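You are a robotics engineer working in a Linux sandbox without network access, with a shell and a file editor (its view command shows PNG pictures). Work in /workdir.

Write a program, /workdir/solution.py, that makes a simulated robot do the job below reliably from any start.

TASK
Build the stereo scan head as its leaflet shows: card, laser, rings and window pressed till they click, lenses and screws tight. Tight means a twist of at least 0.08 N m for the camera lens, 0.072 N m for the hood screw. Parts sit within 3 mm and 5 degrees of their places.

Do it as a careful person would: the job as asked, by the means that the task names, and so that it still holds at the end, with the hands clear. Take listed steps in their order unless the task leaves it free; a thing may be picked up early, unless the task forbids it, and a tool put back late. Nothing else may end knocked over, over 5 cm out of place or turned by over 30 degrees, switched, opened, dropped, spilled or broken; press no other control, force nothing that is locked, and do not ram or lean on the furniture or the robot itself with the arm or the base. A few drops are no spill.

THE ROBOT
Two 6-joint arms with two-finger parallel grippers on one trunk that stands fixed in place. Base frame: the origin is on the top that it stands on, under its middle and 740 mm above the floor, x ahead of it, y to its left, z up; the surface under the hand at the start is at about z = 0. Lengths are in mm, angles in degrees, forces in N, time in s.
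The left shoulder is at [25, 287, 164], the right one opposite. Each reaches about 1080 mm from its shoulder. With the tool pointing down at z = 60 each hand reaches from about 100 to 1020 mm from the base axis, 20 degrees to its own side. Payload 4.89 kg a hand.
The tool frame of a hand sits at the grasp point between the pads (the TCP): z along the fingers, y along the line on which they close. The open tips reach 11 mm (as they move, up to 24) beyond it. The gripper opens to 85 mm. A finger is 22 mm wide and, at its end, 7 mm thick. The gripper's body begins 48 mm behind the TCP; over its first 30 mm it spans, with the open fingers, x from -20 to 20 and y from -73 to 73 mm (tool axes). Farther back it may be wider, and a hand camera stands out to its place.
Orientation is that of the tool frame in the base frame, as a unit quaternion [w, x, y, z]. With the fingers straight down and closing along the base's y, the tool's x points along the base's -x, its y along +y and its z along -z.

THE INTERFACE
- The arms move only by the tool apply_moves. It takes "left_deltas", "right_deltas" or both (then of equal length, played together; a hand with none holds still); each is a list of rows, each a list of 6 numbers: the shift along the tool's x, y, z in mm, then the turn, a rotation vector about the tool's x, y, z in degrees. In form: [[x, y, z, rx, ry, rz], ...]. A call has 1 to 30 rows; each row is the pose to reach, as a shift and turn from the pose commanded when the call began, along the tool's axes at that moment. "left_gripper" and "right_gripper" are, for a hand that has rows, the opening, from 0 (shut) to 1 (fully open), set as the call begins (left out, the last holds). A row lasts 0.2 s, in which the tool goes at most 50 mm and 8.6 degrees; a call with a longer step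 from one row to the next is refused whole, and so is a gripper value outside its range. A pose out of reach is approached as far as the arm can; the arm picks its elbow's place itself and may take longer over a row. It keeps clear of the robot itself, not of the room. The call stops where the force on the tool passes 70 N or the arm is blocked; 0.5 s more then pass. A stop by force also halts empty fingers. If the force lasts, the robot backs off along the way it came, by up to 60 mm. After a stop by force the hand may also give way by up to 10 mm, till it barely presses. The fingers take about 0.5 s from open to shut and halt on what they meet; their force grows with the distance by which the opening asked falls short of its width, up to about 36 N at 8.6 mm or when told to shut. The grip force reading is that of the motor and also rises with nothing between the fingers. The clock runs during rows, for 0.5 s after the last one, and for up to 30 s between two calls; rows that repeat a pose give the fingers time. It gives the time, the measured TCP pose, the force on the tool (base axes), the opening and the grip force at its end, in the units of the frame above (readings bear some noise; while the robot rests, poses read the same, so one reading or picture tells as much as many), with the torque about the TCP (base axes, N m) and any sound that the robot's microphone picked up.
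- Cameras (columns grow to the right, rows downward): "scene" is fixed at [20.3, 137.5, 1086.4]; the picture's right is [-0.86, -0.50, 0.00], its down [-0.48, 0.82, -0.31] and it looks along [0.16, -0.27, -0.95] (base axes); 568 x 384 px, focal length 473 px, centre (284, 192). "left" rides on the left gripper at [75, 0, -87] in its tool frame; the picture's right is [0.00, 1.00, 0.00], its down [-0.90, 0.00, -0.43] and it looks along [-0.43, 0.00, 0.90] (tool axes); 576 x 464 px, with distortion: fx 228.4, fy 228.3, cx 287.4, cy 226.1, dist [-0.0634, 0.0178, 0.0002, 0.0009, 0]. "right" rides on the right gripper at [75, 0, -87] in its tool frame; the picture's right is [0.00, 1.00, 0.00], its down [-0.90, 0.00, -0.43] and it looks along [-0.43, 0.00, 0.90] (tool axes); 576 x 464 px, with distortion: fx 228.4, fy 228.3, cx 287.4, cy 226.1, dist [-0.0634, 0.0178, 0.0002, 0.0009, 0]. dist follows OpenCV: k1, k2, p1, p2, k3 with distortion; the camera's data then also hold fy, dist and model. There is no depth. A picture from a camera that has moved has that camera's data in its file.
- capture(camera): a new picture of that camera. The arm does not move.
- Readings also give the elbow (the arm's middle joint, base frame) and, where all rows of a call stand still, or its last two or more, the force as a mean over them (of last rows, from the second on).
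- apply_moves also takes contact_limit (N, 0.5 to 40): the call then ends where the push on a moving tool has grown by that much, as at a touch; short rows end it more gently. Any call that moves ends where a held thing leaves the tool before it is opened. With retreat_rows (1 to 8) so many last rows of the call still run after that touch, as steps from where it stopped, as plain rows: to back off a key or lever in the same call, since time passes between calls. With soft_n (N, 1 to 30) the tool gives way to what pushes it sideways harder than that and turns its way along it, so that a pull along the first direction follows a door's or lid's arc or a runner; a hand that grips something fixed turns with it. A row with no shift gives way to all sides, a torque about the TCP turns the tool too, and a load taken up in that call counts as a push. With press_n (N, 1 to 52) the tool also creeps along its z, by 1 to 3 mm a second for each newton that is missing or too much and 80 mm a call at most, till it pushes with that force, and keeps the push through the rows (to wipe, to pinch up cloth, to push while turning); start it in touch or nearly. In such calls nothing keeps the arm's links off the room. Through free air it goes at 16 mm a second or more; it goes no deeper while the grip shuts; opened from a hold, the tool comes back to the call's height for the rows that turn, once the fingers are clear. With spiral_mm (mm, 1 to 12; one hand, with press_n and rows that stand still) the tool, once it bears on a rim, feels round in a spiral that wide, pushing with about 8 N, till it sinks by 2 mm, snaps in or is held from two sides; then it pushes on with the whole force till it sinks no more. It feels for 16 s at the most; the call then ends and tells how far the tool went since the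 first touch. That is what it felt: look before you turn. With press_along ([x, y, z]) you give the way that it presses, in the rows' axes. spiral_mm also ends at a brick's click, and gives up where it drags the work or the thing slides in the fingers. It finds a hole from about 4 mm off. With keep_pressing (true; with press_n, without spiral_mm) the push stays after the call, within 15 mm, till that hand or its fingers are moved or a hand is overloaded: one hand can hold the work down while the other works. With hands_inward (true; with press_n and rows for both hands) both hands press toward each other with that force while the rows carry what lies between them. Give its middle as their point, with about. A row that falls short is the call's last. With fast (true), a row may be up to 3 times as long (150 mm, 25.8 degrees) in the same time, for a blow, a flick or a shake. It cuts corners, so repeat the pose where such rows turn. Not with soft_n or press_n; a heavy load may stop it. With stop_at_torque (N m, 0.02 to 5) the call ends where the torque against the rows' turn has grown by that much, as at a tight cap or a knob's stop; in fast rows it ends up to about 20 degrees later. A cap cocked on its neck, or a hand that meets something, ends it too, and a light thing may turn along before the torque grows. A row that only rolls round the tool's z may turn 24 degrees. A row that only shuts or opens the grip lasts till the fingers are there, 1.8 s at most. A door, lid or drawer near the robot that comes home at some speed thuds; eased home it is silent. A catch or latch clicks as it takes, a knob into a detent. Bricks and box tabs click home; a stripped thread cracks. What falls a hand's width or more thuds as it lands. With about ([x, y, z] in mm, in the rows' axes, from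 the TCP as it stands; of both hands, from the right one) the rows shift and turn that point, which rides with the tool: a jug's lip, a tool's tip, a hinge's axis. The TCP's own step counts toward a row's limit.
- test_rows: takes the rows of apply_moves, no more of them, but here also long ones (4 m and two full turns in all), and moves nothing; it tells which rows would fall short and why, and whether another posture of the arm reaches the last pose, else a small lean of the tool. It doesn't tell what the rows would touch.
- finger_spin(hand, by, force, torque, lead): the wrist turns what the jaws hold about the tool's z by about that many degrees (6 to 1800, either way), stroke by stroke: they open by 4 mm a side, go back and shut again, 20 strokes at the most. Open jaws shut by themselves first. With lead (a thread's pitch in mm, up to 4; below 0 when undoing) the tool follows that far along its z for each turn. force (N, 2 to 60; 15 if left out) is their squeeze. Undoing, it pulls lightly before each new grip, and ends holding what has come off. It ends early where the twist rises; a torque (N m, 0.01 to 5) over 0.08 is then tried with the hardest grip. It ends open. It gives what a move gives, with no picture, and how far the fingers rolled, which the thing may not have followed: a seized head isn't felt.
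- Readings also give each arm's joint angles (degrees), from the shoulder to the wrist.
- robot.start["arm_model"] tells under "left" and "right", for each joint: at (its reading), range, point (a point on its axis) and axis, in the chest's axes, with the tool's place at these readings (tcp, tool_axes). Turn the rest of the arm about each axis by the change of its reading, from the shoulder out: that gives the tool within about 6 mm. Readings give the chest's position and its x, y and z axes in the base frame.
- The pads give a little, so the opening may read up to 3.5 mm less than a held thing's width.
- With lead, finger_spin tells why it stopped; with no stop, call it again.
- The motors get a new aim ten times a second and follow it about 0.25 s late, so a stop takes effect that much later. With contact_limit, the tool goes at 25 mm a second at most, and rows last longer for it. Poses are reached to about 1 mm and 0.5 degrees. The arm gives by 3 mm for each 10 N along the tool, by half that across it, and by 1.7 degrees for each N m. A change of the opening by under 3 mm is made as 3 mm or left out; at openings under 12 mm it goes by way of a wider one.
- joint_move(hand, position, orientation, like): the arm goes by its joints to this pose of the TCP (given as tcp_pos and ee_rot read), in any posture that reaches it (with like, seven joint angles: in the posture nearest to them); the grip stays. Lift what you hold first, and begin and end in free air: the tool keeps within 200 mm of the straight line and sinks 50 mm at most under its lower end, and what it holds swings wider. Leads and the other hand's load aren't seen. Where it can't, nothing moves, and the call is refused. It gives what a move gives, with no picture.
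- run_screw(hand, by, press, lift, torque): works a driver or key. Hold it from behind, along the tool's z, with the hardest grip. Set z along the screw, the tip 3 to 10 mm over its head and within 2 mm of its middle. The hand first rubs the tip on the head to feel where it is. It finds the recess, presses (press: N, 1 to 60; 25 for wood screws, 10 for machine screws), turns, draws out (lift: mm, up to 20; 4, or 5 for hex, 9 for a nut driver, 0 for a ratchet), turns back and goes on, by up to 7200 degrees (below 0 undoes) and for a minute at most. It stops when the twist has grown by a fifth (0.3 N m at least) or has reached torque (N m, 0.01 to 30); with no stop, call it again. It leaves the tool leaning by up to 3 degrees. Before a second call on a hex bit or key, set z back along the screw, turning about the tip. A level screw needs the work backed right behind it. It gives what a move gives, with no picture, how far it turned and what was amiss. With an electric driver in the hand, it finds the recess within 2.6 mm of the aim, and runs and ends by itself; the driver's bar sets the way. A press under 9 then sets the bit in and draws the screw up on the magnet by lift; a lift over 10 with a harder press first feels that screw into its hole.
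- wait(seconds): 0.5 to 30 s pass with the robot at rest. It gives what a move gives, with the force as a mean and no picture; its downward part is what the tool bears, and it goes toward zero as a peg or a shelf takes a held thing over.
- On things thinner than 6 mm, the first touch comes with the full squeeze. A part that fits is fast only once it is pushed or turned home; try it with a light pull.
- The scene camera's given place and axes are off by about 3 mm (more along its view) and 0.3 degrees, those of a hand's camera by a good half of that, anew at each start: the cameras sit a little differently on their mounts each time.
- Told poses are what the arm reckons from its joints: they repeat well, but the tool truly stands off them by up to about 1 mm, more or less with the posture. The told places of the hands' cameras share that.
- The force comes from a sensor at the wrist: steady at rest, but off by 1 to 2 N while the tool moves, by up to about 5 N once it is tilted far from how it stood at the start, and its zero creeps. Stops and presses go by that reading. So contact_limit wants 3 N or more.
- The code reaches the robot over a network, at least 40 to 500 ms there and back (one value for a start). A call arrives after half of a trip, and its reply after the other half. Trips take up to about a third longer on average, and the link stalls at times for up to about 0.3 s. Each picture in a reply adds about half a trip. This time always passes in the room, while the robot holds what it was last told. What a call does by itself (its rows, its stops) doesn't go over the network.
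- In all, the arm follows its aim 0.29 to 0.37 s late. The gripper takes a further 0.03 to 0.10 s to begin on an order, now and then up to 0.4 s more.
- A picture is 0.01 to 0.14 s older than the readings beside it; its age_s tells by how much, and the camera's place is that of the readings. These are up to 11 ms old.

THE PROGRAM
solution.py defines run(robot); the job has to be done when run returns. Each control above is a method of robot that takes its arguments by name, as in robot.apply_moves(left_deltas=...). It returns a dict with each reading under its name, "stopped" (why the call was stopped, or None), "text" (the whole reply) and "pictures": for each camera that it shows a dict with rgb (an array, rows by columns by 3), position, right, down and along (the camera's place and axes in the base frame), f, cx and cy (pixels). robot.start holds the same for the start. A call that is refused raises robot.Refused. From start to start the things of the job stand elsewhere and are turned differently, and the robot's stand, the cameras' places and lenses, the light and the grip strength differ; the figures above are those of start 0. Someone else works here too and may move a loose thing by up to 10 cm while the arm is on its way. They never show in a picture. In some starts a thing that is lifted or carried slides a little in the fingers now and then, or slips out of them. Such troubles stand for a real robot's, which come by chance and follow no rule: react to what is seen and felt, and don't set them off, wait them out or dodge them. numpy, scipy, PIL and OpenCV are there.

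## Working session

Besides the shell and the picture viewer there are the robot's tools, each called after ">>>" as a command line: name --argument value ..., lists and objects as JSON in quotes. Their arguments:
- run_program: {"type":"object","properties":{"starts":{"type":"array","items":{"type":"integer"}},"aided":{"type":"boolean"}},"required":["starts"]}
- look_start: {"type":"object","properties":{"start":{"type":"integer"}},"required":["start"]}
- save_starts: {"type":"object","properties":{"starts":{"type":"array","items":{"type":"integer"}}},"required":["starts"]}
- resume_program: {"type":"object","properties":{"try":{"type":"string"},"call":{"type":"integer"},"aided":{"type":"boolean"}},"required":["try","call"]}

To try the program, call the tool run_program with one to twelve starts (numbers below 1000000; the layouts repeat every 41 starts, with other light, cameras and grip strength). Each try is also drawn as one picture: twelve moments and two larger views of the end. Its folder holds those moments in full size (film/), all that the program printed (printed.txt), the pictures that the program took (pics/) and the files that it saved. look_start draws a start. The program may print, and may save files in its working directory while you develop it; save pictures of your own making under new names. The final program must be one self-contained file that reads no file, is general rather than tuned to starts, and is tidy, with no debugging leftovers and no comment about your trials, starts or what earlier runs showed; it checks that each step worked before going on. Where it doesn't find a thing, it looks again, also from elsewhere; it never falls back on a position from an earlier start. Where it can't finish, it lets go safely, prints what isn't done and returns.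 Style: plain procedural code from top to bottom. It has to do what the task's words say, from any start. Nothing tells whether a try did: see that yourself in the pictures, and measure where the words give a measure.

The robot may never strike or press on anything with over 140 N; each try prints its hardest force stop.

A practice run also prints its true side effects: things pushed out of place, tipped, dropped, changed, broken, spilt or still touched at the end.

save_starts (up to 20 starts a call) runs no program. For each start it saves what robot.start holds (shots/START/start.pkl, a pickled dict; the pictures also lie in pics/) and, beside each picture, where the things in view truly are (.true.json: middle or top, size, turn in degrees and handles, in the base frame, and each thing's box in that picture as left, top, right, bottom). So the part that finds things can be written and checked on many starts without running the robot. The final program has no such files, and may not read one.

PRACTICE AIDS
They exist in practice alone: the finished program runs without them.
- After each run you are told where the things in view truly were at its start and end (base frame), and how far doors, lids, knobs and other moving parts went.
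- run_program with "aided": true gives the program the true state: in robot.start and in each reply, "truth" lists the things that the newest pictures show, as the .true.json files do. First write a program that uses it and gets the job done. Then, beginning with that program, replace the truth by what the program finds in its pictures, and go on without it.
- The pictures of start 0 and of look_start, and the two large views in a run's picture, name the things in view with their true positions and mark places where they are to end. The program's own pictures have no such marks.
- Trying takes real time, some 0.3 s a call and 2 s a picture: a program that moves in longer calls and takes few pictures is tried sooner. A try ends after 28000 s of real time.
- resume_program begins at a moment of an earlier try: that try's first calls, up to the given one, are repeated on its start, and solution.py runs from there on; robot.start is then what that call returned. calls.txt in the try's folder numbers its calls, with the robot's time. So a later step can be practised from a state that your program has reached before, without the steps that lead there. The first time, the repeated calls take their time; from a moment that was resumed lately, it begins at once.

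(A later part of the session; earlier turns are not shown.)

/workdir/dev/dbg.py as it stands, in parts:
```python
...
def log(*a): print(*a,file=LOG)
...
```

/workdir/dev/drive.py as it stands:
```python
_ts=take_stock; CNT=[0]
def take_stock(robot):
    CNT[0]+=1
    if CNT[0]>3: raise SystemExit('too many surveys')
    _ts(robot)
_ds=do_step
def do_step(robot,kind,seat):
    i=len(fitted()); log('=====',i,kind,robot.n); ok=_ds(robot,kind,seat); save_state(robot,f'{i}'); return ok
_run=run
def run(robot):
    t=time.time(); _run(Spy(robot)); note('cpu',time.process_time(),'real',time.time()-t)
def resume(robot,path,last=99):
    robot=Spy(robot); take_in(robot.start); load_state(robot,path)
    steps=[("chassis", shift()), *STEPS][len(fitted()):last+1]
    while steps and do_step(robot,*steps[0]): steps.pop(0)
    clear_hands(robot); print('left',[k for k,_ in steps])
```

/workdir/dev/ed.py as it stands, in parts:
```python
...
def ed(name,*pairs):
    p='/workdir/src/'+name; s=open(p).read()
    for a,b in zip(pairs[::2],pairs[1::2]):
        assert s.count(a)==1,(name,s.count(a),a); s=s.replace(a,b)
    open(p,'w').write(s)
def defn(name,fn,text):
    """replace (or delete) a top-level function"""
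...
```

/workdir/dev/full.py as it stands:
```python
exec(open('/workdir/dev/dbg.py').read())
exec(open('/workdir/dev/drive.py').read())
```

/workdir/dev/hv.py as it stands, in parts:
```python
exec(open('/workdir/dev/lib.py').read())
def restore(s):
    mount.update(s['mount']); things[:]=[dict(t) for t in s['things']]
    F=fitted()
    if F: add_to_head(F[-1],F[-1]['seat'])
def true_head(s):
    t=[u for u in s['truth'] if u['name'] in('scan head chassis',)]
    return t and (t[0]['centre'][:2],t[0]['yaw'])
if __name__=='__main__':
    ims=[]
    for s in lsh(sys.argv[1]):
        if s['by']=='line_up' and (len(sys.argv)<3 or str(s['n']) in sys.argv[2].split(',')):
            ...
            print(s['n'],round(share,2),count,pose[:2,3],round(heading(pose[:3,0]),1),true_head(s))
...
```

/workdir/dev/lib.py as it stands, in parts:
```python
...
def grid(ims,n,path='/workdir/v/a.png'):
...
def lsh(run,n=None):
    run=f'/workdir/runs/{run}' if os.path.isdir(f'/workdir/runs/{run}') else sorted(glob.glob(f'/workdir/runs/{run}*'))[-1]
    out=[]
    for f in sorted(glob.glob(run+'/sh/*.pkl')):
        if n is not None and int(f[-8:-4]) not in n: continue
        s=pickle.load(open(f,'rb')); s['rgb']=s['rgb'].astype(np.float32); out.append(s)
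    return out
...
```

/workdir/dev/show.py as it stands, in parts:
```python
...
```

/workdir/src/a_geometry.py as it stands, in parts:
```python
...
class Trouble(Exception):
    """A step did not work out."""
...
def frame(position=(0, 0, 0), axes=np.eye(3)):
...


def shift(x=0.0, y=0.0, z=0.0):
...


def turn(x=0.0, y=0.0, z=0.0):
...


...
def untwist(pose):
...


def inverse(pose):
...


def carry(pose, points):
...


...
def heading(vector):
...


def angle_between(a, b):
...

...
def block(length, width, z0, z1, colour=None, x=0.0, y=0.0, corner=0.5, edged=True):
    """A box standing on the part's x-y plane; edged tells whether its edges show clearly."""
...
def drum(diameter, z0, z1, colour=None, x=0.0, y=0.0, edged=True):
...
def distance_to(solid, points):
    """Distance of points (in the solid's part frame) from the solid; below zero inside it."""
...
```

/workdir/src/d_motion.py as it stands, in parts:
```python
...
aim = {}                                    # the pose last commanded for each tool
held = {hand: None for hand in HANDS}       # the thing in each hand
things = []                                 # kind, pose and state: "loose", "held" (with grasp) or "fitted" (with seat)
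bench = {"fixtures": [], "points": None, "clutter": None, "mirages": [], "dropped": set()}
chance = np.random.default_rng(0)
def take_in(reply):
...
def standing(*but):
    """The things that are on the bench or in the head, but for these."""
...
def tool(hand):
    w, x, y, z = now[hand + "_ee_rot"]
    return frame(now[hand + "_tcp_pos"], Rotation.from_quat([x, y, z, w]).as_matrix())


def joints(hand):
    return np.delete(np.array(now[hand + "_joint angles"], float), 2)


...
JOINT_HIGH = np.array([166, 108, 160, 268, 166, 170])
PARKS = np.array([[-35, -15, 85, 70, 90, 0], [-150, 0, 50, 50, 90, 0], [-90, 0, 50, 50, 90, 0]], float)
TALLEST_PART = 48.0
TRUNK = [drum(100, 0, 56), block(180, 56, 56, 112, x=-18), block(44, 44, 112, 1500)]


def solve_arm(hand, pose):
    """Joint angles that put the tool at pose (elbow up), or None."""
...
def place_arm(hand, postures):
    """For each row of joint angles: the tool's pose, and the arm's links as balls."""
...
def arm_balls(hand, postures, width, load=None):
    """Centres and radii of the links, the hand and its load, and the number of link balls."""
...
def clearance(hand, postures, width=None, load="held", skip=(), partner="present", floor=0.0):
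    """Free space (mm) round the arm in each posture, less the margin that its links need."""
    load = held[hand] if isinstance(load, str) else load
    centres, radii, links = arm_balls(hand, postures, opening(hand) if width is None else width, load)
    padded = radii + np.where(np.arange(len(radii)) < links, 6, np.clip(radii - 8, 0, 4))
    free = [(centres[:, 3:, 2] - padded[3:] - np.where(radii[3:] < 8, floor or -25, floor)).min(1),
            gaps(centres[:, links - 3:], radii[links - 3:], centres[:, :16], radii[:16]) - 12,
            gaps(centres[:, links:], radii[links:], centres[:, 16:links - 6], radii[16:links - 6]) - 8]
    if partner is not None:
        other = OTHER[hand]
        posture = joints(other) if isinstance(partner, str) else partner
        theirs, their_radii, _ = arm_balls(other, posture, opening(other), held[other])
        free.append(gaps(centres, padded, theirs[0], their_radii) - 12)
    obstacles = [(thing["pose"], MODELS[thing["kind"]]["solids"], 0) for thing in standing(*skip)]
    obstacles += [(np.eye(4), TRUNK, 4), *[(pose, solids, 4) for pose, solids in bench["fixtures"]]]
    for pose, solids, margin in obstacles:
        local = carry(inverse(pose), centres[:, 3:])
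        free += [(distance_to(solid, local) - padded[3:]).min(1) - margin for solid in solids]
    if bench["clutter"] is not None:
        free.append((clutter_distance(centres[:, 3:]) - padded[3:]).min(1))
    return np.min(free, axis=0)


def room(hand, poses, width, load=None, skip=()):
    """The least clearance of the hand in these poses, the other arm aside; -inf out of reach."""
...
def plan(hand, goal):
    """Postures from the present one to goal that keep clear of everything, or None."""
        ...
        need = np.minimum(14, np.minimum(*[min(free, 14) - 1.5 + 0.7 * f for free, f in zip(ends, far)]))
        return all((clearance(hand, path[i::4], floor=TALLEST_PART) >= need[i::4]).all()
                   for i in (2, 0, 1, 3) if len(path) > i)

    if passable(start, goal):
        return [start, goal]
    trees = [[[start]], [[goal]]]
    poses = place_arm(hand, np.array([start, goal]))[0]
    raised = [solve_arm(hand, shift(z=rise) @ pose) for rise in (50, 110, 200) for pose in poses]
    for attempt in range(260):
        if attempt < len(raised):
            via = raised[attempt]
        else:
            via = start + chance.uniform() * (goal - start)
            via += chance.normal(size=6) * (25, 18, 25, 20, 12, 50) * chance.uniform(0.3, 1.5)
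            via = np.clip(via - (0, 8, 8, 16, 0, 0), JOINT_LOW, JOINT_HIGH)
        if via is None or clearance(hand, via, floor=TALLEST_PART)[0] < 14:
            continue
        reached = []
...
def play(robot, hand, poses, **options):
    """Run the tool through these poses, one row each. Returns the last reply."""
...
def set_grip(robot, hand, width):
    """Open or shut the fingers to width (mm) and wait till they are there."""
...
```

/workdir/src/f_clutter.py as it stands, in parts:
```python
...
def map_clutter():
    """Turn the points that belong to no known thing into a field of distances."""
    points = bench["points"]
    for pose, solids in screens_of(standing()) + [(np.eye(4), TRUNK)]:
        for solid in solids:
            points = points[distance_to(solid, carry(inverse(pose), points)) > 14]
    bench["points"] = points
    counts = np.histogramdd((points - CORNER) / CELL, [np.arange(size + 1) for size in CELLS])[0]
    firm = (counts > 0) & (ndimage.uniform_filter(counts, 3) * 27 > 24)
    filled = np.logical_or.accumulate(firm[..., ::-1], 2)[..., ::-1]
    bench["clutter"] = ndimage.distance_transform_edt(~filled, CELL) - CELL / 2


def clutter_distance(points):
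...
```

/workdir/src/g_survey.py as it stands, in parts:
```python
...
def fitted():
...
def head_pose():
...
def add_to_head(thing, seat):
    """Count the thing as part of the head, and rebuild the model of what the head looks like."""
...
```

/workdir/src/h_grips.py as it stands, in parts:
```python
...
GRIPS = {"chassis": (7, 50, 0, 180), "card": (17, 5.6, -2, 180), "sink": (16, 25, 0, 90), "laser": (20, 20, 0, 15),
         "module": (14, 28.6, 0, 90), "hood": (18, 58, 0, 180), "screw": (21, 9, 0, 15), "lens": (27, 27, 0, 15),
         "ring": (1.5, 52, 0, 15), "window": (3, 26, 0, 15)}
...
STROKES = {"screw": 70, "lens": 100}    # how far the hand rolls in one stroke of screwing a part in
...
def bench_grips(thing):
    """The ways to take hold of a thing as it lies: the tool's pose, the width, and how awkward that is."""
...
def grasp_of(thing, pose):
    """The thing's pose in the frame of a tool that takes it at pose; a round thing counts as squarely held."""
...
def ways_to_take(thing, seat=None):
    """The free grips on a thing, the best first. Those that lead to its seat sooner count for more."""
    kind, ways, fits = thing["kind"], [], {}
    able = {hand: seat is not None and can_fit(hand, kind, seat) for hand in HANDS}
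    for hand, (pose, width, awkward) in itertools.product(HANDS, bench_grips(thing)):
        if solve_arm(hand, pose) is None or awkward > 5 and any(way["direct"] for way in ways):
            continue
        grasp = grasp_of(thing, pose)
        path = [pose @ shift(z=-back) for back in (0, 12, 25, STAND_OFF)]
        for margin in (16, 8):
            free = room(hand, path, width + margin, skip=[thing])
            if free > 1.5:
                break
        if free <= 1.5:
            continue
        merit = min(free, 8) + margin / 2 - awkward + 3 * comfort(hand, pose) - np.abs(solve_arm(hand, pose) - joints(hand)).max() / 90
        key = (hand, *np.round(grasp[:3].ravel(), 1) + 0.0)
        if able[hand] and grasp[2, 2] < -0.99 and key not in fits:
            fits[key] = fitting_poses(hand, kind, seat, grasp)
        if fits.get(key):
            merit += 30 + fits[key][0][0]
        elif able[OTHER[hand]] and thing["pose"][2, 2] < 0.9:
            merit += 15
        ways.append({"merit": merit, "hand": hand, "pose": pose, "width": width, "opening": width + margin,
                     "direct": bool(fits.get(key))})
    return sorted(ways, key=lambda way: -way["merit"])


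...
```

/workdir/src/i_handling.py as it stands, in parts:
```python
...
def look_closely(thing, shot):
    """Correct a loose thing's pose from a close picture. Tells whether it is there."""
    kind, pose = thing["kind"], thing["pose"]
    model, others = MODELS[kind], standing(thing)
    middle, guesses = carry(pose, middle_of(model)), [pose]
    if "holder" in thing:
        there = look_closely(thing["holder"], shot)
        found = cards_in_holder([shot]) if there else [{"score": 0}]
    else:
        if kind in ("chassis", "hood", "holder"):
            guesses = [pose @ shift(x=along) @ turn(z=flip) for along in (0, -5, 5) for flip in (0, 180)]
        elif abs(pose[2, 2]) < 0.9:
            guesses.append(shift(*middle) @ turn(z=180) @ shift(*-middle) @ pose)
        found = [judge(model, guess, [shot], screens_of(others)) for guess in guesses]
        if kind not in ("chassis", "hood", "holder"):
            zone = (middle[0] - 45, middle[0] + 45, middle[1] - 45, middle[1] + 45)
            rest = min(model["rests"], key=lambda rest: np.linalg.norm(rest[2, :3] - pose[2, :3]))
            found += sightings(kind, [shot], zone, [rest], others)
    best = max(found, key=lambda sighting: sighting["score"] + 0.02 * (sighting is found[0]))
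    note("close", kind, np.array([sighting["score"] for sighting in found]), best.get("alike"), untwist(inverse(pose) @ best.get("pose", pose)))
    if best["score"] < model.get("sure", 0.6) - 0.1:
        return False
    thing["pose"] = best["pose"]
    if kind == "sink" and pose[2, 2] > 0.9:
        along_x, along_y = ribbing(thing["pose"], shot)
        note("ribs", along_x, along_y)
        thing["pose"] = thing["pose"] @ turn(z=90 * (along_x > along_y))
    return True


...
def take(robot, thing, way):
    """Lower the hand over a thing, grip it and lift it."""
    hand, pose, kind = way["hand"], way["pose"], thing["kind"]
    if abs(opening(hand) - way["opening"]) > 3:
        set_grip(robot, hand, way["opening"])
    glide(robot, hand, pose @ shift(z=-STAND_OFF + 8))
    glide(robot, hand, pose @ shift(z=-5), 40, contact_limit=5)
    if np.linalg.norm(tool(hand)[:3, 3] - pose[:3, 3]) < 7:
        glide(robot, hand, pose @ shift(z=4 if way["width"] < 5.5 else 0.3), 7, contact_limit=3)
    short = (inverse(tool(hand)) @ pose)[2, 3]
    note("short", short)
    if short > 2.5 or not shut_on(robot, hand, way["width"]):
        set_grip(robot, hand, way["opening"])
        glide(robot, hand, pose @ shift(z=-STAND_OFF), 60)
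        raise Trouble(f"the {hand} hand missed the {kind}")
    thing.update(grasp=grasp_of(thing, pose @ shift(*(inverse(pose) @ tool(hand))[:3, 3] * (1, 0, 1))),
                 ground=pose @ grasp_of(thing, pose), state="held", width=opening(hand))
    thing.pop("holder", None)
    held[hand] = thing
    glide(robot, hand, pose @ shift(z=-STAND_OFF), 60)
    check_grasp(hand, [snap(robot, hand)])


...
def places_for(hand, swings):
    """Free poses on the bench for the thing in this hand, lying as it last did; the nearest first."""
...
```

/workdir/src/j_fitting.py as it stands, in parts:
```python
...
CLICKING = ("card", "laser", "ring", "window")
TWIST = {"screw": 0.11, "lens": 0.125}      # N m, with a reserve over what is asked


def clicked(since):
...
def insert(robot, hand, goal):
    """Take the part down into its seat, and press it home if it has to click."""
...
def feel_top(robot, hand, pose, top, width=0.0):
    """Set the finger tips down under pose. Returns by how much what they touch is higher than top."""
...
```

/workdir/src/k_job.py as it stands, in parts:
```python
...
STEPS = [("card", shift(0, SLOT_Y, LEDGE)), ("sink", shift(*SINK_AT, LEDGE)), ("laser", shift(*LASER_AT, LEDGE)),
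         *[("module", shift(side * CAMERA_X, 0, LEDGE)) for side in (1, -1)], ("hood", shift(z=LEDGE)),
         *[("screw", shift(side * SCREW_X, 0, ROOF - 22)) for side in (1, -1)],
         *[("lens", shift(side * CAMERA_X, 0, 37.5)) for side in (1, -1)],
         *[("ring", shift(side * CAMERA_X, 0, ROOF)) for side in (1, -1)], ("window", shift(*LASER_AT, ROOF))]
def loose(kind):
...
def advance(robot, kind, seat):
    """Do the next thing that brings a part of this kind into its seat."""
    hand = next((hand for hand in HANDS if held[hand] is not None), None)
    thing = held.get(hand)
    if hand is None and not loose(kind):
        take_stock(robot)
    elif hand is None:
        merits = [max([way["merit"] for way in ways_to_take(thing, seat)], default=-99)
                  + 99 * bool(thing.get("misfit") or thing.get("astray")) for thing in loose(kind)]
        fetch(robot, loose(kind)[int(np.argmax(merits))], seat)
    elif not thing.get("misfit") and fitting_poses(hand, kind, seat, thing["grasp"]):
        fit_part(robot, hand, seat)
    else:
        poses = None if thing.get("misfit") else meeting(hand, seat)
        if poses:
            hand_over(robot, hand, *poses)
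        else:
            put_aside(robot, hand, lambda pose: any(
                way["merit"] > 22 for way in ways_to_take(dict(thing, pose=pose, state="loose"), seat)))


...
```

```bash
cd /workdir && python - <<'EOF'
exec(open('/workdir/dev/lib.py').read())
for run,n,P in (('028_start0',287,(25.9,-265.4,42)),('028_start1',452,(158.8,-326,41))):
    s=lsh(run,[n])[0]; T=frame(P,s['tool'][:3,:3]); q=solve_arm('left',T); c,r,l=arm_balls('left',q,s['opening']); c=c[0]
    print(run,q,'yaw',heading(T[:3,0]),s['opening'])
    d=np.hypot(c[:,0]-60,c[:,1]+420)-r
    for i in np.argsort(d)[:5]: print('  base',i,l,c[i],r[i],round(d[i],1))
    for so in TRUNK:
        d=distance_to(so,c)-r; i=d.argmin(); print('  trunk',i,c[i],r[i],round(d[i],1))
EOF
grep -h "robot's body" runs/028_start*/log.txt | head -1 | cut -c1-600
```

```text
028_start0 [ 81.63  36.25  88.31 124.33  90.11 100.63] yaw -161.0002516242611 42.0
  base 72 32 [  44.69 -320.55  115.13] 12.0 88.6
  base 71 32 [  41.95 -312.41   91.28] 12.0 97.1
  base 70 32 [  39.21 -304.28   67.42] 12.0 105.6
  base 36 32 [  33.61 -288.44  123.91] 24.0 110.2
  base 29 32 [  25.56 -266.52  304.  ] 44.0 113.3
  trunk 56 [   6.92 -210.87  115.55] 12.0 159.6
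  trunk 26 [   8.84 -152.66  284.46] 46.0 166.8
  trunk 18 [108.15  44.75 419.3 ] 48.0 41.1
028_start1 [ 70.37  39.02  92.25 150.47  84.4  164.11] yaw -87.2168057887126 20.9
  base 37 32 [ 160.66 -367.34  161.37] 21.0 92.6
  base 55 32 [ 113.8  -312.6    83.86] 12.0 108.1
  base 56 32 [  99.65 -305.78  104.5 ] 12.0 108.9
  base 54 32 [ 127.96 -319.41   63.23] 12.0 109.4
  base 47 32 [ 141.6  -335.29   30.95] 7.2 110.4
  trunk 26 [ 117.93 -141.19  230.64] 46.0 174.1
  trunk 26 [ 117.93 -141.19  230.64] 46.0 124.3
  trunk 15 [ 13.34 119.24 494.18] 66.0 31.2
#289 560.6 apply_moves {'left_deltas': 5, 'contact_limit': 5} l:[25.9, -265.5, 44.1] F[-0.2, 0.2, 0.6] w42.0 left hand out of reach, approached as far as the arm can: row 4 (row 4: the arm would meet the robot's body; short by 8.0 mm and 0.0 degrees) | stops so far: 4, the hardest at 78 N 
```

```bash
cd /workdir && cat > dev/off.py <<'EOF'
"""offline: load a saved state"""
exec(open('/workdir/dev/lib.py').read())
def note(*a): print('  >',*[np.round(x,2) if isinstance(x,(float,np.floating,np.ndarray)) else x for x in a])
def put(h,T,w=40):
    q=solve_arm(h,T) if T.ndim==2 else T; T=place_arm(h,q)[0][0]
    x,y,z,ww=Rotation.from_matrix(T[:3,:3]).as_quat(); now.update({h+'_tcp_pos':T[:3,3],h+'_ee_rot':[ww,x,y,z],h+'_joint angles':np.insert(q,2,0),h+'_width':w}); aim[h]=T
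def state(run,tag):
    d=pickle.load(open(sorted(glob.glob(f'/workdir/runs/{run}*'))[-1]+f'/state_{tag}.pkl','rb')); things[:]=d['things']; mount.update(d['mount']); bench.update(d['bench'])
    for h in HANDS: held[h]=None if d['held'][h] is None else things[d['held'][h]]; put(h,d['aim'][h] if solve_arm(h,d['aim'][h]) is not None else PARKS[0])
    if fitted(): add_to_head(fitted()[-1],fitted()[-1]['seat'])
def why(hand,pose,width,skip=()):
    q=solve_arm(hand,pose)
    if q is None: return 'no ik'
    c,r,l=arm_balls(hand,q,width); pad=r+np.where(np.arange(len(r))<l,6,np.clip(r-8,0,4)); out={}
    for t in standing(*skip): out[t['kind']]=min(out.get(t['kind'],999),min((distance_to(s,carry(inverse(t['pose']),c[0,3:]))-pad[3:]).min() for s in MODELS[t['kind']]['solids']))
    d=clutter_distance(c[0,3:])-pad[3:]; out['clutter@'+str(c[0,3+d.argmin()].round())]=d.min(); out['total']=room(hand,[pose],width,skip=skip)
    return q.round(),[(k,round(v,1)) for k,v in sorted(out.items(),key=lambda kv:kv[1])[:3]]
EOF
python - <<'EOF'
exec(open('/workdir/dev/off.py').read())
state('028_start0',6)
for t in loose('screw'):
    print(t['pose'][:3,3])
    for pose,w,aw in bench_grips(t):
        if aw<4:
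            for h in HANDS: print(' ',h,round(aw,1),round(heading(pose[:3,0])),why(h,pose,w+8,[t]))
P=bench['points']; P=P[(P[:,0]<560)&(P[:,0]>-50)&(abs(P[:,1]+100)<400)]
im=np.zeros((610,800),np.uint8); z=bench['clutter']
g=np.mgrid[-50:560,-500:300,20:21][...,0].transpose(1,2,0).astype(float)
im=np.dstack([np.uint8(255*(clutter_distance(g+h*UP)<0)) for h in (0,40,100)])
for t in things: cv2.putText(im,t['kind'][:4],(int(t['pose'][1,3]+500),int(t['pose'][0,3]+50)),0,0.4,(0,255,0))
grid([im],1)
EOF
```

```text
[  19.44 -253.59    1.77]
  left 0.0 109 (array([ 82.,  37.,  91., 127.,  90.,  11.]), [('clutter@[  33. -250.   12.]', np.float64(-10.2)), ('total', np.float64(-10.2)), ('window', np.float64(86.6))])
  right 0.0 109 no ik
  left 3.0 -71 (array([  82.,   37.,   91.,  127.,   90., -169.]), [('clutter@[  33. -250.   12.]', np.float64(-10.2)), ('total', np.float64(-10.2)), ('window', np.float64(86.6))])
  right 3.0 -71 no ik
[173.83 -79.5    1.77]
  left 0.0 -76 (array([ 62.,  19., 121., 140.,  90., 166.]), [('clutter@[160. -82.  12.]', np.float64(-2.3)), ('total', np.float64(-2.3)), ('hood', np.float64(5.7))])
  right 0.0 -76 (array([ 50.,   2., 143., 145.,  90., -54.]), [('clutter@[160. -82.  12.]', np.float64(-2.3)), ('total', np.float64(-2.3)), ('hood', np.float64(5.7))])
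  left 3.0 104 (array([ 62.,  19., 121., 140.,  90., -14.]), [('clutter@[160. -82.  12.]', np.float64(-2.3)), ('total', np.float64(-2.3)), ('hood', np.float64(5.7))])
  right 3.0 104 (array([ 50.,   2., 143., 145.,  90., 126.]), [('clutter@[160. -82.  12.]', np.float64(-2.3)), ('total', np.float64(-2.3)), ('hood', np.float64(5.7))])
```

View /workdir/v/a.png

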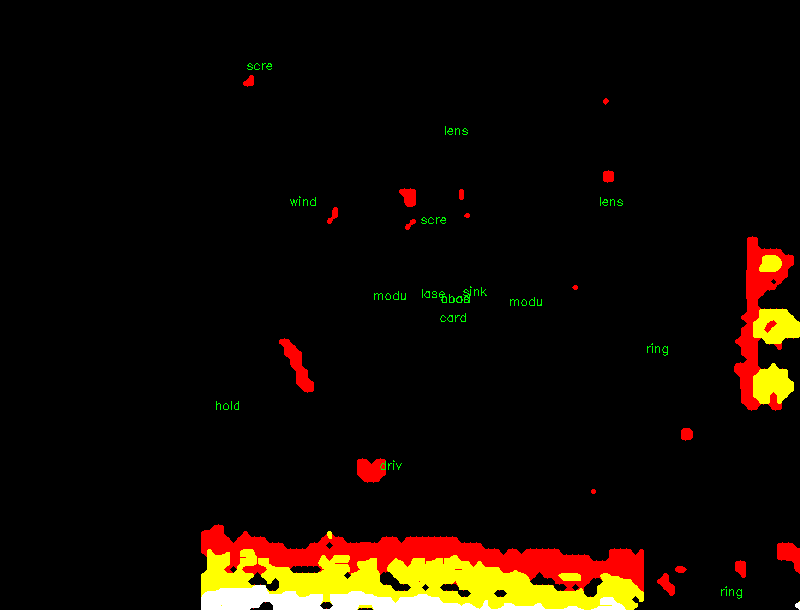

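```bash
cd /workdir && dev/lg 028_start1 170 | awk '/> found screw/,/===== 1 /' | sed 's/stops so far.*//' | cut -c1-150| head -40; dev/lg 028_start2 190 | awk '/===== 3/,0' | grep -v "^#.*{'[a-z]*': [0-9]*} [lr]:.*w[0-9.]* *$" | grep -v "snap .* by survey" | cut -c1-220 | head -50
```

```text
  > found screw 0.84 [ 413.3  -179.7     1.77] [0.81 0.58 0.12]
  > found screw 0.82 [ 157.78 -337.6     1.77] [-0.05  0.99  0.12]
#78 127.1 {'right': 1, 'right_gripper': 0.10588235294117647} r:[195.4, -106.6, 95.1] F[0.2, 0.2, 0.4] w8.8  
#79 131.5 {'right': 19} r:[211.0, -55.9, 169.4] F[-0.1, 0.2, -0.4] w8.8  
#80 snap right by look_round
  > close chassis [0.89 0.55 0.89 0.55 0.89 0.55] 0.8 [ 0.29  1.06  0.    0.    0.   -0.37]
  > way chassis right 18.08 False 66 0.0
#81 133.8 {'right': 1, 'right_gripper': 0.7764705882352941} r:[211.0, -55.9, 169.3] F[-0.2, 0.3, -0.5] w66.1  
#82 136.3 {'right': 9} r:[187.5, -76.6, 78.2] F[0.3, 1.3, 0.0] w66.1  
#83 snap right by approach
  > close chassis [0.52 0.57 0.52 0.36 0.52 0.58] 0.47 [   0.61   -0.3     0.     -0.     -0.   -179.98]
#84 137.8 {'right': 1} r:[186.6, -76.3, 70.9] F[0.2, 0.6, 0.3] w66.1  
#85 139.9 {'right': 5, 'contact_limit': 5} r:[186.8, -75.9, 33.3] F[-0.4, 0.6, 0.5] w66.1  
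#86 141.3 {'right': 4, 'contact_limit': 3} r:[186.8, -76.0, 28.1] F[-0.2, 0.5, 0.5] w66.1  
  > short -0.06
#87 143.0 {'right': 1, 'right_gripper': 0.0} r:[186.7, -75.9, 28.4] F[-0.7, -0.3, 3.9] w50.8  
#88 144.6 {'right': 5} r:[186.7, -75.9, 78.2] F[0.0, 0.4, 0.4] w0.0 stopped in row 5 (right hand): the held thing left the tool; the commanded pose is
  > TROUBLE the chassis slipped out of the right hand
#89 145.8 {'right': 1, 'right_gripper': 0.10588235294117647} r:[186.8, -75.8, 78.0] F[-0.2, 0.4, 0.1] w10.1  
#90 149.3 {'right': 14} r:[192.1, -105.8, 170.0] F[-0.1, 0.7, -0.5] w10.1  
#91 snap right by look_round
#92 153.9 {'right': 19} r:[209.9, -56.6, 170.0] F[-0.2, -0.1, 0.3] w10.1  
#93 snap right by look_round
#94 158.5 {'right': 19} r:[158.4, -65.2, 170.0] F[0.0, 0.4, 0.1] w10.1  
#95 snap right by look_round
  > found chassis 0.85 [188.1  -76.01   0.  ] [0. 0. 1.]
#96 160.8 {'right': 1, 'right_gripper': 0.10588235294117647} r:[158.4, -65.2, 170.1] F[0.3, 0.5, -0.1] w10.1  
#97 165.3 {'right': 19} r:[210.9, -56.6, 170.3] F[-0.5, 0.8, 0.0] w10.1  
#98 snap right by look_round
  > close chassis [0.9  0.55 0.9  0.55 0.9  0.55] 0.82 [ 0.45  0.22  0.    0.    0.   -0.  ]
  > way chassis right 18.08 False 66 0.0
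#99 167.6 {'right': 1, 'right_gripper': 0.7764705882352941} r:[210.8, -56.6, 170.3] F[-0.4, 0.6, 0.0] w66.1  
#100 170.1 {'right': 9} r:[188.4, -76.4, 78.6] F[0.0, 0.8, 0.4] w66.1  
#101 snap right by approach
  > close chassis [0.51 0.58 0.51 0.36 0.51 0.58] 0.48 [  0.15   0.14   0.     0.     0.   179.91]
#102 171.6 {'right': 1} r:[186.8, -76.0, 69.6] F[-0.4, 0.5, 0.4] w66.1  
#103 173.7 {'right': 5, 'contact_limit': 5} r:[187.7, -76.3, 33.4] F[-0.5, 0.2, 0.6] w66.1  
#104 175.2 {'right': 4, 'contact_limit': 3} r:[187.6, -76.4, 27.6] F[-0.4, 0.1, 0.4] w66.1  
  > short -0.56
#105 176.8 {'right': 1, 'right_gripper': 0.0} r:[187.5, -76.6, 27.9] F[-1.0, -1.4, 3.0] w50.8  
===== 3 laser 129
  > way laser right 22.14 False 36 40.0
#130 228.6 {'right': 1, 'right_gripper': 0.4235294117647059} r:[429.4, -515.6, 467.4] F[-0.6, 0.1, -0.3] w35.9  
#132 snap right by approach
  > close laser [0.85 0.36 0.85 0.35 0.26 0.16] 0.92 [ 0.    0.49  0.48 -0.36  0.    0.  ]
#134 236.1 {'right': 5, 'contact_limit': 5} r:[219.0, -468.6, 31.2] F[0.0, -0.6, -1.0] w35.9  
#135 237.7 {'right': 4, 'contact_limit': 3} r:[216.2, -466.2, 27.5] F[-0.3, -0.6, -1.0] w35.9  
  > short 0.02
#136 239.1 {'right': 1, 'right_gripper': 0.0} r:[216.0, -466.1, 27.5] F[-0.3, -0.6, -1.2] w19.9  
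#138 snap right by take
  TRUE held laser off in tool axes [ 0.5  0.3 -0.3] tilt 90 believed 89.7
  > grasp laser [0.7  0.   0.   0.   0.   0.66 0.64] 16 [-0.51 -0.   -0.06  0.    0.26 -0.  ]
#140 247.8 {'right': 4, 'contact_limit': 5} r:[173.4, -361.7, 41.9] F[-1.3, -1.2, -0.8] w19.9  
#141 250.2 {'right': 7, 'contact_limit': 3} r:[173.2, -361.6, 27.4] F[-0.9, -1.2, -0.9] w19.9 stopped in row 7 (right hand) TOUCH
#142 251.4 {'right': 1, 'right_gripper': 0.3988235294117647} r:[173.2, -361.6, 27.4] F[-0.9, -1.1, -0.5] w34.4  
  > way laser left 23.04 False 36 40.0
#144 254.8 {'left': 1, 'left_gripper': 0.4235294117647059} l:[264.4, -58.2, 113.7] F[-0.1, 0.1, -1.1] w35.9  
#148 snap left by approach
  > close laser [0.91 0.38 0.91 0.26 0.25 0.13] 0.89 [ 0.    5.57 -0.1  -0.63  0.   -0.  ]
#150 269.4 {'left': 5, 'contact_limit': 5} l:[174.4, -355.6, 31.9] F[-1.2, -0.1, -1.0] w35.9  
#151 271.1 {'left': 4, 'contact_limit': 3} l:[170.8, -356.8, 27.7] F[-0.9, 0.2, -0.7] w35.9  
  > short -0.5
#152 272.3 {'left': 1, 'left_gripper': 0.0} l:[170.9, -356.7, 27.8] F[-0.4, -0.1, -0.3] w19.6  
#154 snap left by take
  TRUE held laser off in tool axes [ 0.3 -0.3  0.7] tilt 90 believed 89.9
  > grasp laser [0.08 0.   0.   0.   0.   0.   0.  ] 14 [-0.17  0.   -0.2   0.   -0.15 -0.  ]
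#156 278.6 {'left': 4, 'contact_limit': 5} l:[172.0, -362.2, 41.9] F[-0.9, -0.3, -1.4] w19.6  
#157 280.9 {'left': 7, 'contact_limit': 3} l:[172.1, -362.2, 27.5] F[-0.9, -0.6, -0.2] w19.6 stopped in row 7 (left hand) TOUCH
#158 282.1 {'left': 1, 'left_gripper': 0.39529411764705885} l:[172.1, -362.2, 27.4] F[-1.1, -0.5, -0.5] w33.6  
  > way laser left 23.6 False 36 40.0
#160 285.4 {'left': 1, 'left_gripper': 0.4235294117647059} l:[203.1, -353.1, 66.1] F[-1.2, -0.7, -1.6] w36.5  
#162 snap left by approach
  > close laser [0.9  0.39 0.9  0.22 0.17 0.15] 0.88 [ 0.   -0.96 -0.49 -0.62  0.   -0.  ]
#164 290.8 {'left': 5, 'contact_limit': 5} l:[175.7, -362.0, 31.4] F[-1.3, 0.0, -1.0] w36.5  
#165 292.4 {'left': 4, 'contact_limit': 3} l:[172.5, -362.5, 27.8] F[-1.1, -0.6, -0.9] w36.5  
  > short -0.07
#166 293.8 {'left': 1, 'left_gripper': 0.0} l:[172.6, -363.2, 27.8] F[-1.0, -0.5, -0.5] w19.6  
#168 snap left by take
  TRUE held laser off in tool axes [-0.1 -0.5  0. ] tilt 90 believed 90.0
  > grasp laser [0.08 0.   0.   0.   0.   0.   0.  ] 14 [-0.2  -0.   -0.23 -0.   -0.12  0.01]
#170 300.2 {'left': 4, 'contact_limit': 5} l:[172.5, -361.9, 41.7] F[-1.1, -0.4, -0.9] w19.9  
#171 302.5 {'left': 7, 'contact_limit': 3} l:[172.7, -362.1, 27.9] F[-1.2, -0.2, -0.3] w19.9 stopped in row 7 (left hand) TOUCH
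#172 303.7 {'left': 1, 'left_gripper': 0.3988235294117647} l:[172.7, -362.1, 27.8] F[-0.9, -0.5, -0.9] w34.4  
  > way laser left 23.71 False 36 40.0
#174 307.1 {'left': 1, 'left_gripper': 0.4235294117647059} l:[204.0, -352.9, 66.1] F[-1.3, -0.5, -1.5] w34.4  
#176 snap left by approach
  > close laser [0.9  0.39 0.89 0.25 0.23 0.22] 0.86 [ 0.   -1.84 -0.27 -0.06  0.   -0.  ]
#178 312.5 {'left': 5, 'contact_limit': 5} l:[176.6, -362.7, 31.6] F[-1.1, -0.3, -1.2] w34.4  
#179 314.1 {'left': 4, 'contact_limit': 3} l:[173.4, -363.3, 27.5] F[-0.9, -0.6, -0.9] w34.4  
  > short -0.05
```

```bash
cd /workdir && cat > /tmp/e.py <<'EOF'
import sys; sys.path.insert(0,'dev')
from ed import *
ed('d_motion.py',
'''PARKS = np.array([[-35, -15, 85, 70, 90, 0], [-150, 0, 50, 50, 90, 0], [-90, 0, 50, 50, 90, 0]], float)''',
'''PARKS = np.array([[-30, -15, 85, 70, 90, 0], [-160, -10, 20, 10, 90, 0], [-90, -10, 20, 10, 90, 0]], float)''',
'''block(44, 44, 112, 1500)]
''','''block(44, 44, 112, 1500)]
WALLS = [block(200, 4000, 0, 2000, x=790), block(4000, 200, 0, 2000, y=850)]    # the bench stands in a corner
PLINTHS = [drum(192, 0, 200, x=60, y=side * 420) for side in (1, -1)]
''',
'''    obstacles += [(np.eye(4), TRUNK, 4), *[''','''    free += [(distance_to(plinth, centres[:, links - 6:]) - radii[links - 6:]).min(1) for plinth in PLINTHS]
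    obstacles += [(np.eye(4), TRUNK + WALLS, 4), *[''',
'''    raised = [solve_arm(hand, shift(z=rise) @ pose) for rise in (50, 110, 200) for pose in poses]
''','''    raised = [solve_arm(hand, shift(z=rise) @ pose) for rise in (50, 110, 200) for pose in poses]
    raised += [np.r_[end[0], PARKS[1, 1:5], end[5]] for end in (start, goal)]
''')
ed('f_clutter.py','''    filled = np''','''    patches = ndimage.label(firm.any(2), np.ones((3, 3)))[0]
    area, tall = (np.bincount(patches.ravel(), firm[..., low:].any(2).ravel()) for low in (0, 8))
    firm &= ((area > 30) | (tall > 2))[patches][..., None]      # small low patches are mismatched shadows
    filled = np''')
ed('h_grips.py','''        if fits.get(key):
            merit += 30 + fits[key][0][0]
        elif able[OTHER[hand]] and thing["pose"][2, 2] < 0.9:
            merit += 15
        ways.append({"merit": merit, "hand": hand, "pose": pose, "width": width, "opening": width + margin,
                     "direct": bool(fits.get(key))})''','''        passable = able[OTHER[hand]] and abs(thing["pose"][2, 2]) < 0.9 and awkward < 4
        merit += 30 + fits[key][0][0] if fits.get(key) else 15 * passable
        merit -= 14 * sum(side == hand and np.abs(untwist(inverse(tried) @ pose)).max() < 12
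                          for side, tried in bench["misses"])
        ways.append({"merit": merit, "hand": hand, "pose": pose, "width": width, "opening": width + margin,
                     "direct": bool(fits.get(key)), "ready": bool(fits.get(key)) or passable})''')
ed('d_motion.py','"mirages": [], ','"mirages": [], "misses": [], ')
ed('i_handling.py','''        raise Trouble(f"the {hand} hand missed the {kind}")''','''        bench["misses"].append((hand, pose))
        raise Trouble(f"the {hand} hand missed the {kind}")''',
'''    best = max(found, key=lambda sighting: sighting["score"] + 0.02 * (sighting is found[0]))''',
'''    trust = 0.12 if kind in ("chassis", "hood") else 0.02
    best = max(found, key=lambda sighting: sighting["score"] + trust * (sighting is found[0]))''')
ed('k_job.py','way["merit"] > 22 for way','way["ready"] for way')
defn('j_fitting.py','stroke','''
def roll(robot, hand, pose, angle, pause=0, **options):
    """After a pause of so many rows, roll the tool about its z to this angle from pose."""
    start = untwist(inverse(pose) @ aim[hand])[5]
    angles = [start] * pause + list(np.linspace(start, angle, int(abs(angle - start) / 23.5) + 2)[1:])
    return play(robot, hand, [pose @ turn(z=angle) for angle in angles], **options)


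def run_down(robot, hand, pose, kind):
    """Spin the part most of the way in with quick strokes; they end early if it gets stiff."""
    half, wide = STROKES[kind] / 2, (GRIPS[kind][1] + 8) / 85
    for _ in range(FREE_TURN[kind] // STROKES[kind]):
        roll(robot, hand, pose, -half, 2, **{hand + "_gripper": wide})
        if roll(robot, hand, pose, half, 2, stop_at_torque=0.12, **{hand + "_gripper": 0.0})["stopped"]:
            note("stiff", _)
            break
    set_grip(robot, hand, 85 * wide)


def stroke(robot, hand, pose, kind, start):
    """From this roll angle, turn the part on by one stroke. Returns why that ended early, if it did."""
    roll(robot, hand, pose, start)
    reply = take_in(robot.finger_spin(hand=hand, by=STROKES[kind] / 2 - start, torque=TWIST[kind], lead=0.01))
    aim[hand] = pose @ turn(z=untwist(inverse(pose) @ tool(hand))[5])
    if np.linalg.norm(tool(hand)[:3, 3] - pose[:3, 3]) > 0.9:
        play(robot, hand, [aim[hand]])
    if reply["stopped"]:
        note("spin", reply["stopped"], untwist(inverse(pose) @ tool(hand)))
    return reply["stopped"] or ""
''')
defn('j_fitting.py','tighten','''
def over_screw(robot, hand, over):
    """Feel for the hood beside the screw's head. Returns the pose that keeps the finger tips just clear of it."""
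    feel_top(robot, hand, over, head_pose()[2, 3] + ROOF, 16)
    return frame((*over[:2, 3], tool(hand)[2, 3] + 0.5), over[:3, :3])


def tighten(robot, hand, over, kind):
    """Turn the part under the hand in, till its twist has risen to what is asked. Tells whether it has."""
    pose, risen = over_screw(robot, hand, over) if kind == "screw" else over, 0
    stop = stroke(robot, hand, pose, kind, 0)
    if not stop:
        run_down(robot, hand, pose, kind)
    for count in range(34 if kind == "screw" else 16):
        if kind == "screw" and (stop or count == 0):
            pose = over_screw(robot, hand, over)
        stop = stroke(robot, hand, pose, kind, -STROKES[kind] / 2)
        risen += "rose to the torque" in stop
        if risen == (2 if kind == "screw" else 1):
            note("strokes", count)
            return True
    return False
''')
ed('j_fitting.py','''over what is asked
''','''over what is asked
FREE_TURN = {"screw": 1900, "lens": 800}    # degrees for which a thread surely runs free
''')
EOF
python /tmp/e.py; cp dev/full.py solution.py
python - <<'EOF'
exec(open('/workdir/dev/off.py').read())
state('028_start0',6); map_clutter()
for t in loose('screw'): print([(w['hand'],round(w['merit']),w['ready']) for w in ways_to_take(t,STEPS[6][1])][:4])
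for h in HANDS:
    put(OTHER[h],PARKS[0]); put(h,PARKS[0]); print(clearance(h,PARKS))
    for p in PARKS[1:]:
        t=time.time(); r=plan(h,p); print(h,np.array(r).round() if r else r,time.time()-t)
state('028_start2',3); map_clutter(); seat=STEPS[2][1]
t=loose('laser')[0]; print(t['pose'][:3,3],t.get('astray')); t['pose']=shift(222,-471)@turn(z=-45)@MODELS['laser']['rests'][0]
W=ways_to_take(t,seat); print([(w['hand'],round(w['merit']),w['ready'],round(angle_between(w['pose'][:3,2],-UP))) for w in W][:4])
w=W[0]; t.update(grasp=grasp_of(t,w['pose']),ground=t['pose'],state='held',width=20); held[w['hand']]=t; put(w['hand'],w['pose']@shift(z=-50))
t0=time.time()
for i,p in enumerate(places_for(w['hand'],(0, -30, 30, -60, 60, -90, 90, 180))):
    if any(x['ready'] for x in ways_to_take(dict(t,pose=p,state='loose'),seat)): print(i,p[:3,3],time.time()-t0); break
EOF
```

```text
[('left', 29, True), ('right', 9, False), ('right', 8, False), ('left', -3, False)]
[('right', 30, True), ('left', 27, True), ('left', 26, True), ('right', 25, True)]
[49.1  50.45 50.45]
left [[ -30.  -15.   85.   70.   90.    0.]
 [ -30.    4.   31.   35.   90.    0.]
 [-160.  -10.   20.   10.   90.    0.]] 0.13884496688842773
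left [[-30. -15.  85.  70.  90.   0.]
 [-90. -10.  20.  10.  90.   0.]] 0.022609233856201172
[50.45 50.45 50.45]
right [[ -30.  -15.   85.   70.   90.    0.]
 [-160.  -10.   20.   10.   90.    0.]] 0.03583121299743652
right [[-30. -15.  85.  70.  90.   0.]
 [-90. -10.  20.  10.  90.   0.]] 0.022376060485839844
[ 160.79 -364.85   10.  ] None
[('right', 7, False, 40), ('right', 7, False, 20), ('left', -2, False, 40), ('left', -4, False, 40)]
17 [ 425.99 -385.99   10.  ] 3.6221671104431152
```

```bash
cd /workdir
cat > dev/rep <<'EOF'
#!/bin/bash
# one line per step for each start of a run
for d in $(ls -d /workdir/runs/$1* | sort -V); do python3 - $d <<'PY'
import sys,re
L=open(sys.argv[1]+'/log.txt').read().split('\n'); out=[]; cur=None; t=0
for l in L:
    m=re.match(r'#\d+ ([\d.]+) ',l)
    if m: t=float(m[1])
    if l.startswith('====='): cur=dict(k=l.split()[2][:3],t=t,p=0,x=''); out.append(cur)
    if cur is None: continue
    cur['e']=t
    if '> probe' in l: cur['p']+=1
    if '> TROUBLE' in l: cur['x']+='!'
    if '> SLID' in l: cur['x']+='s'
    if 'passed its limit' in l or 'blocked' in l: cur['x']+='F'
    if 'out of reach' in l: cur['x']+='R'
    if '> stiff' in l: cur['x']+='q'
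    if 'by look_round' in l and cur['k']!='cha': cur['x']+='l'
def sq(x): return ''.join(c+(str(x.count(c)) if x.count(c)>1 else '') for c in dict.fromkeys(x))
print(sys.argv[1].split('/')[-1][4:],*[f"{c['k']}{c['e']-c['t']:.0f}"+(f"p{c['p']}" if c['p']>1 else '')+sq(c['x']) for c in out],*[l.split('real')[1] for l in L if '> cpu' in l])
PY
done
EOF
chmod +x dev/rep; dev/rep 028
```

```text
start0 cha139 car48 sin64 las81s mod42 mod78F4R2 hoo80l3 scr110R5!23l3  752.94
start1 cha191! car63p3s sin35 las107p2s mod47 mod58F4!s2 hoo62l3 scr385 scr225R24!24  1483.16
start2 cha142 car49s sin34 las306s2!l3  555.8
```

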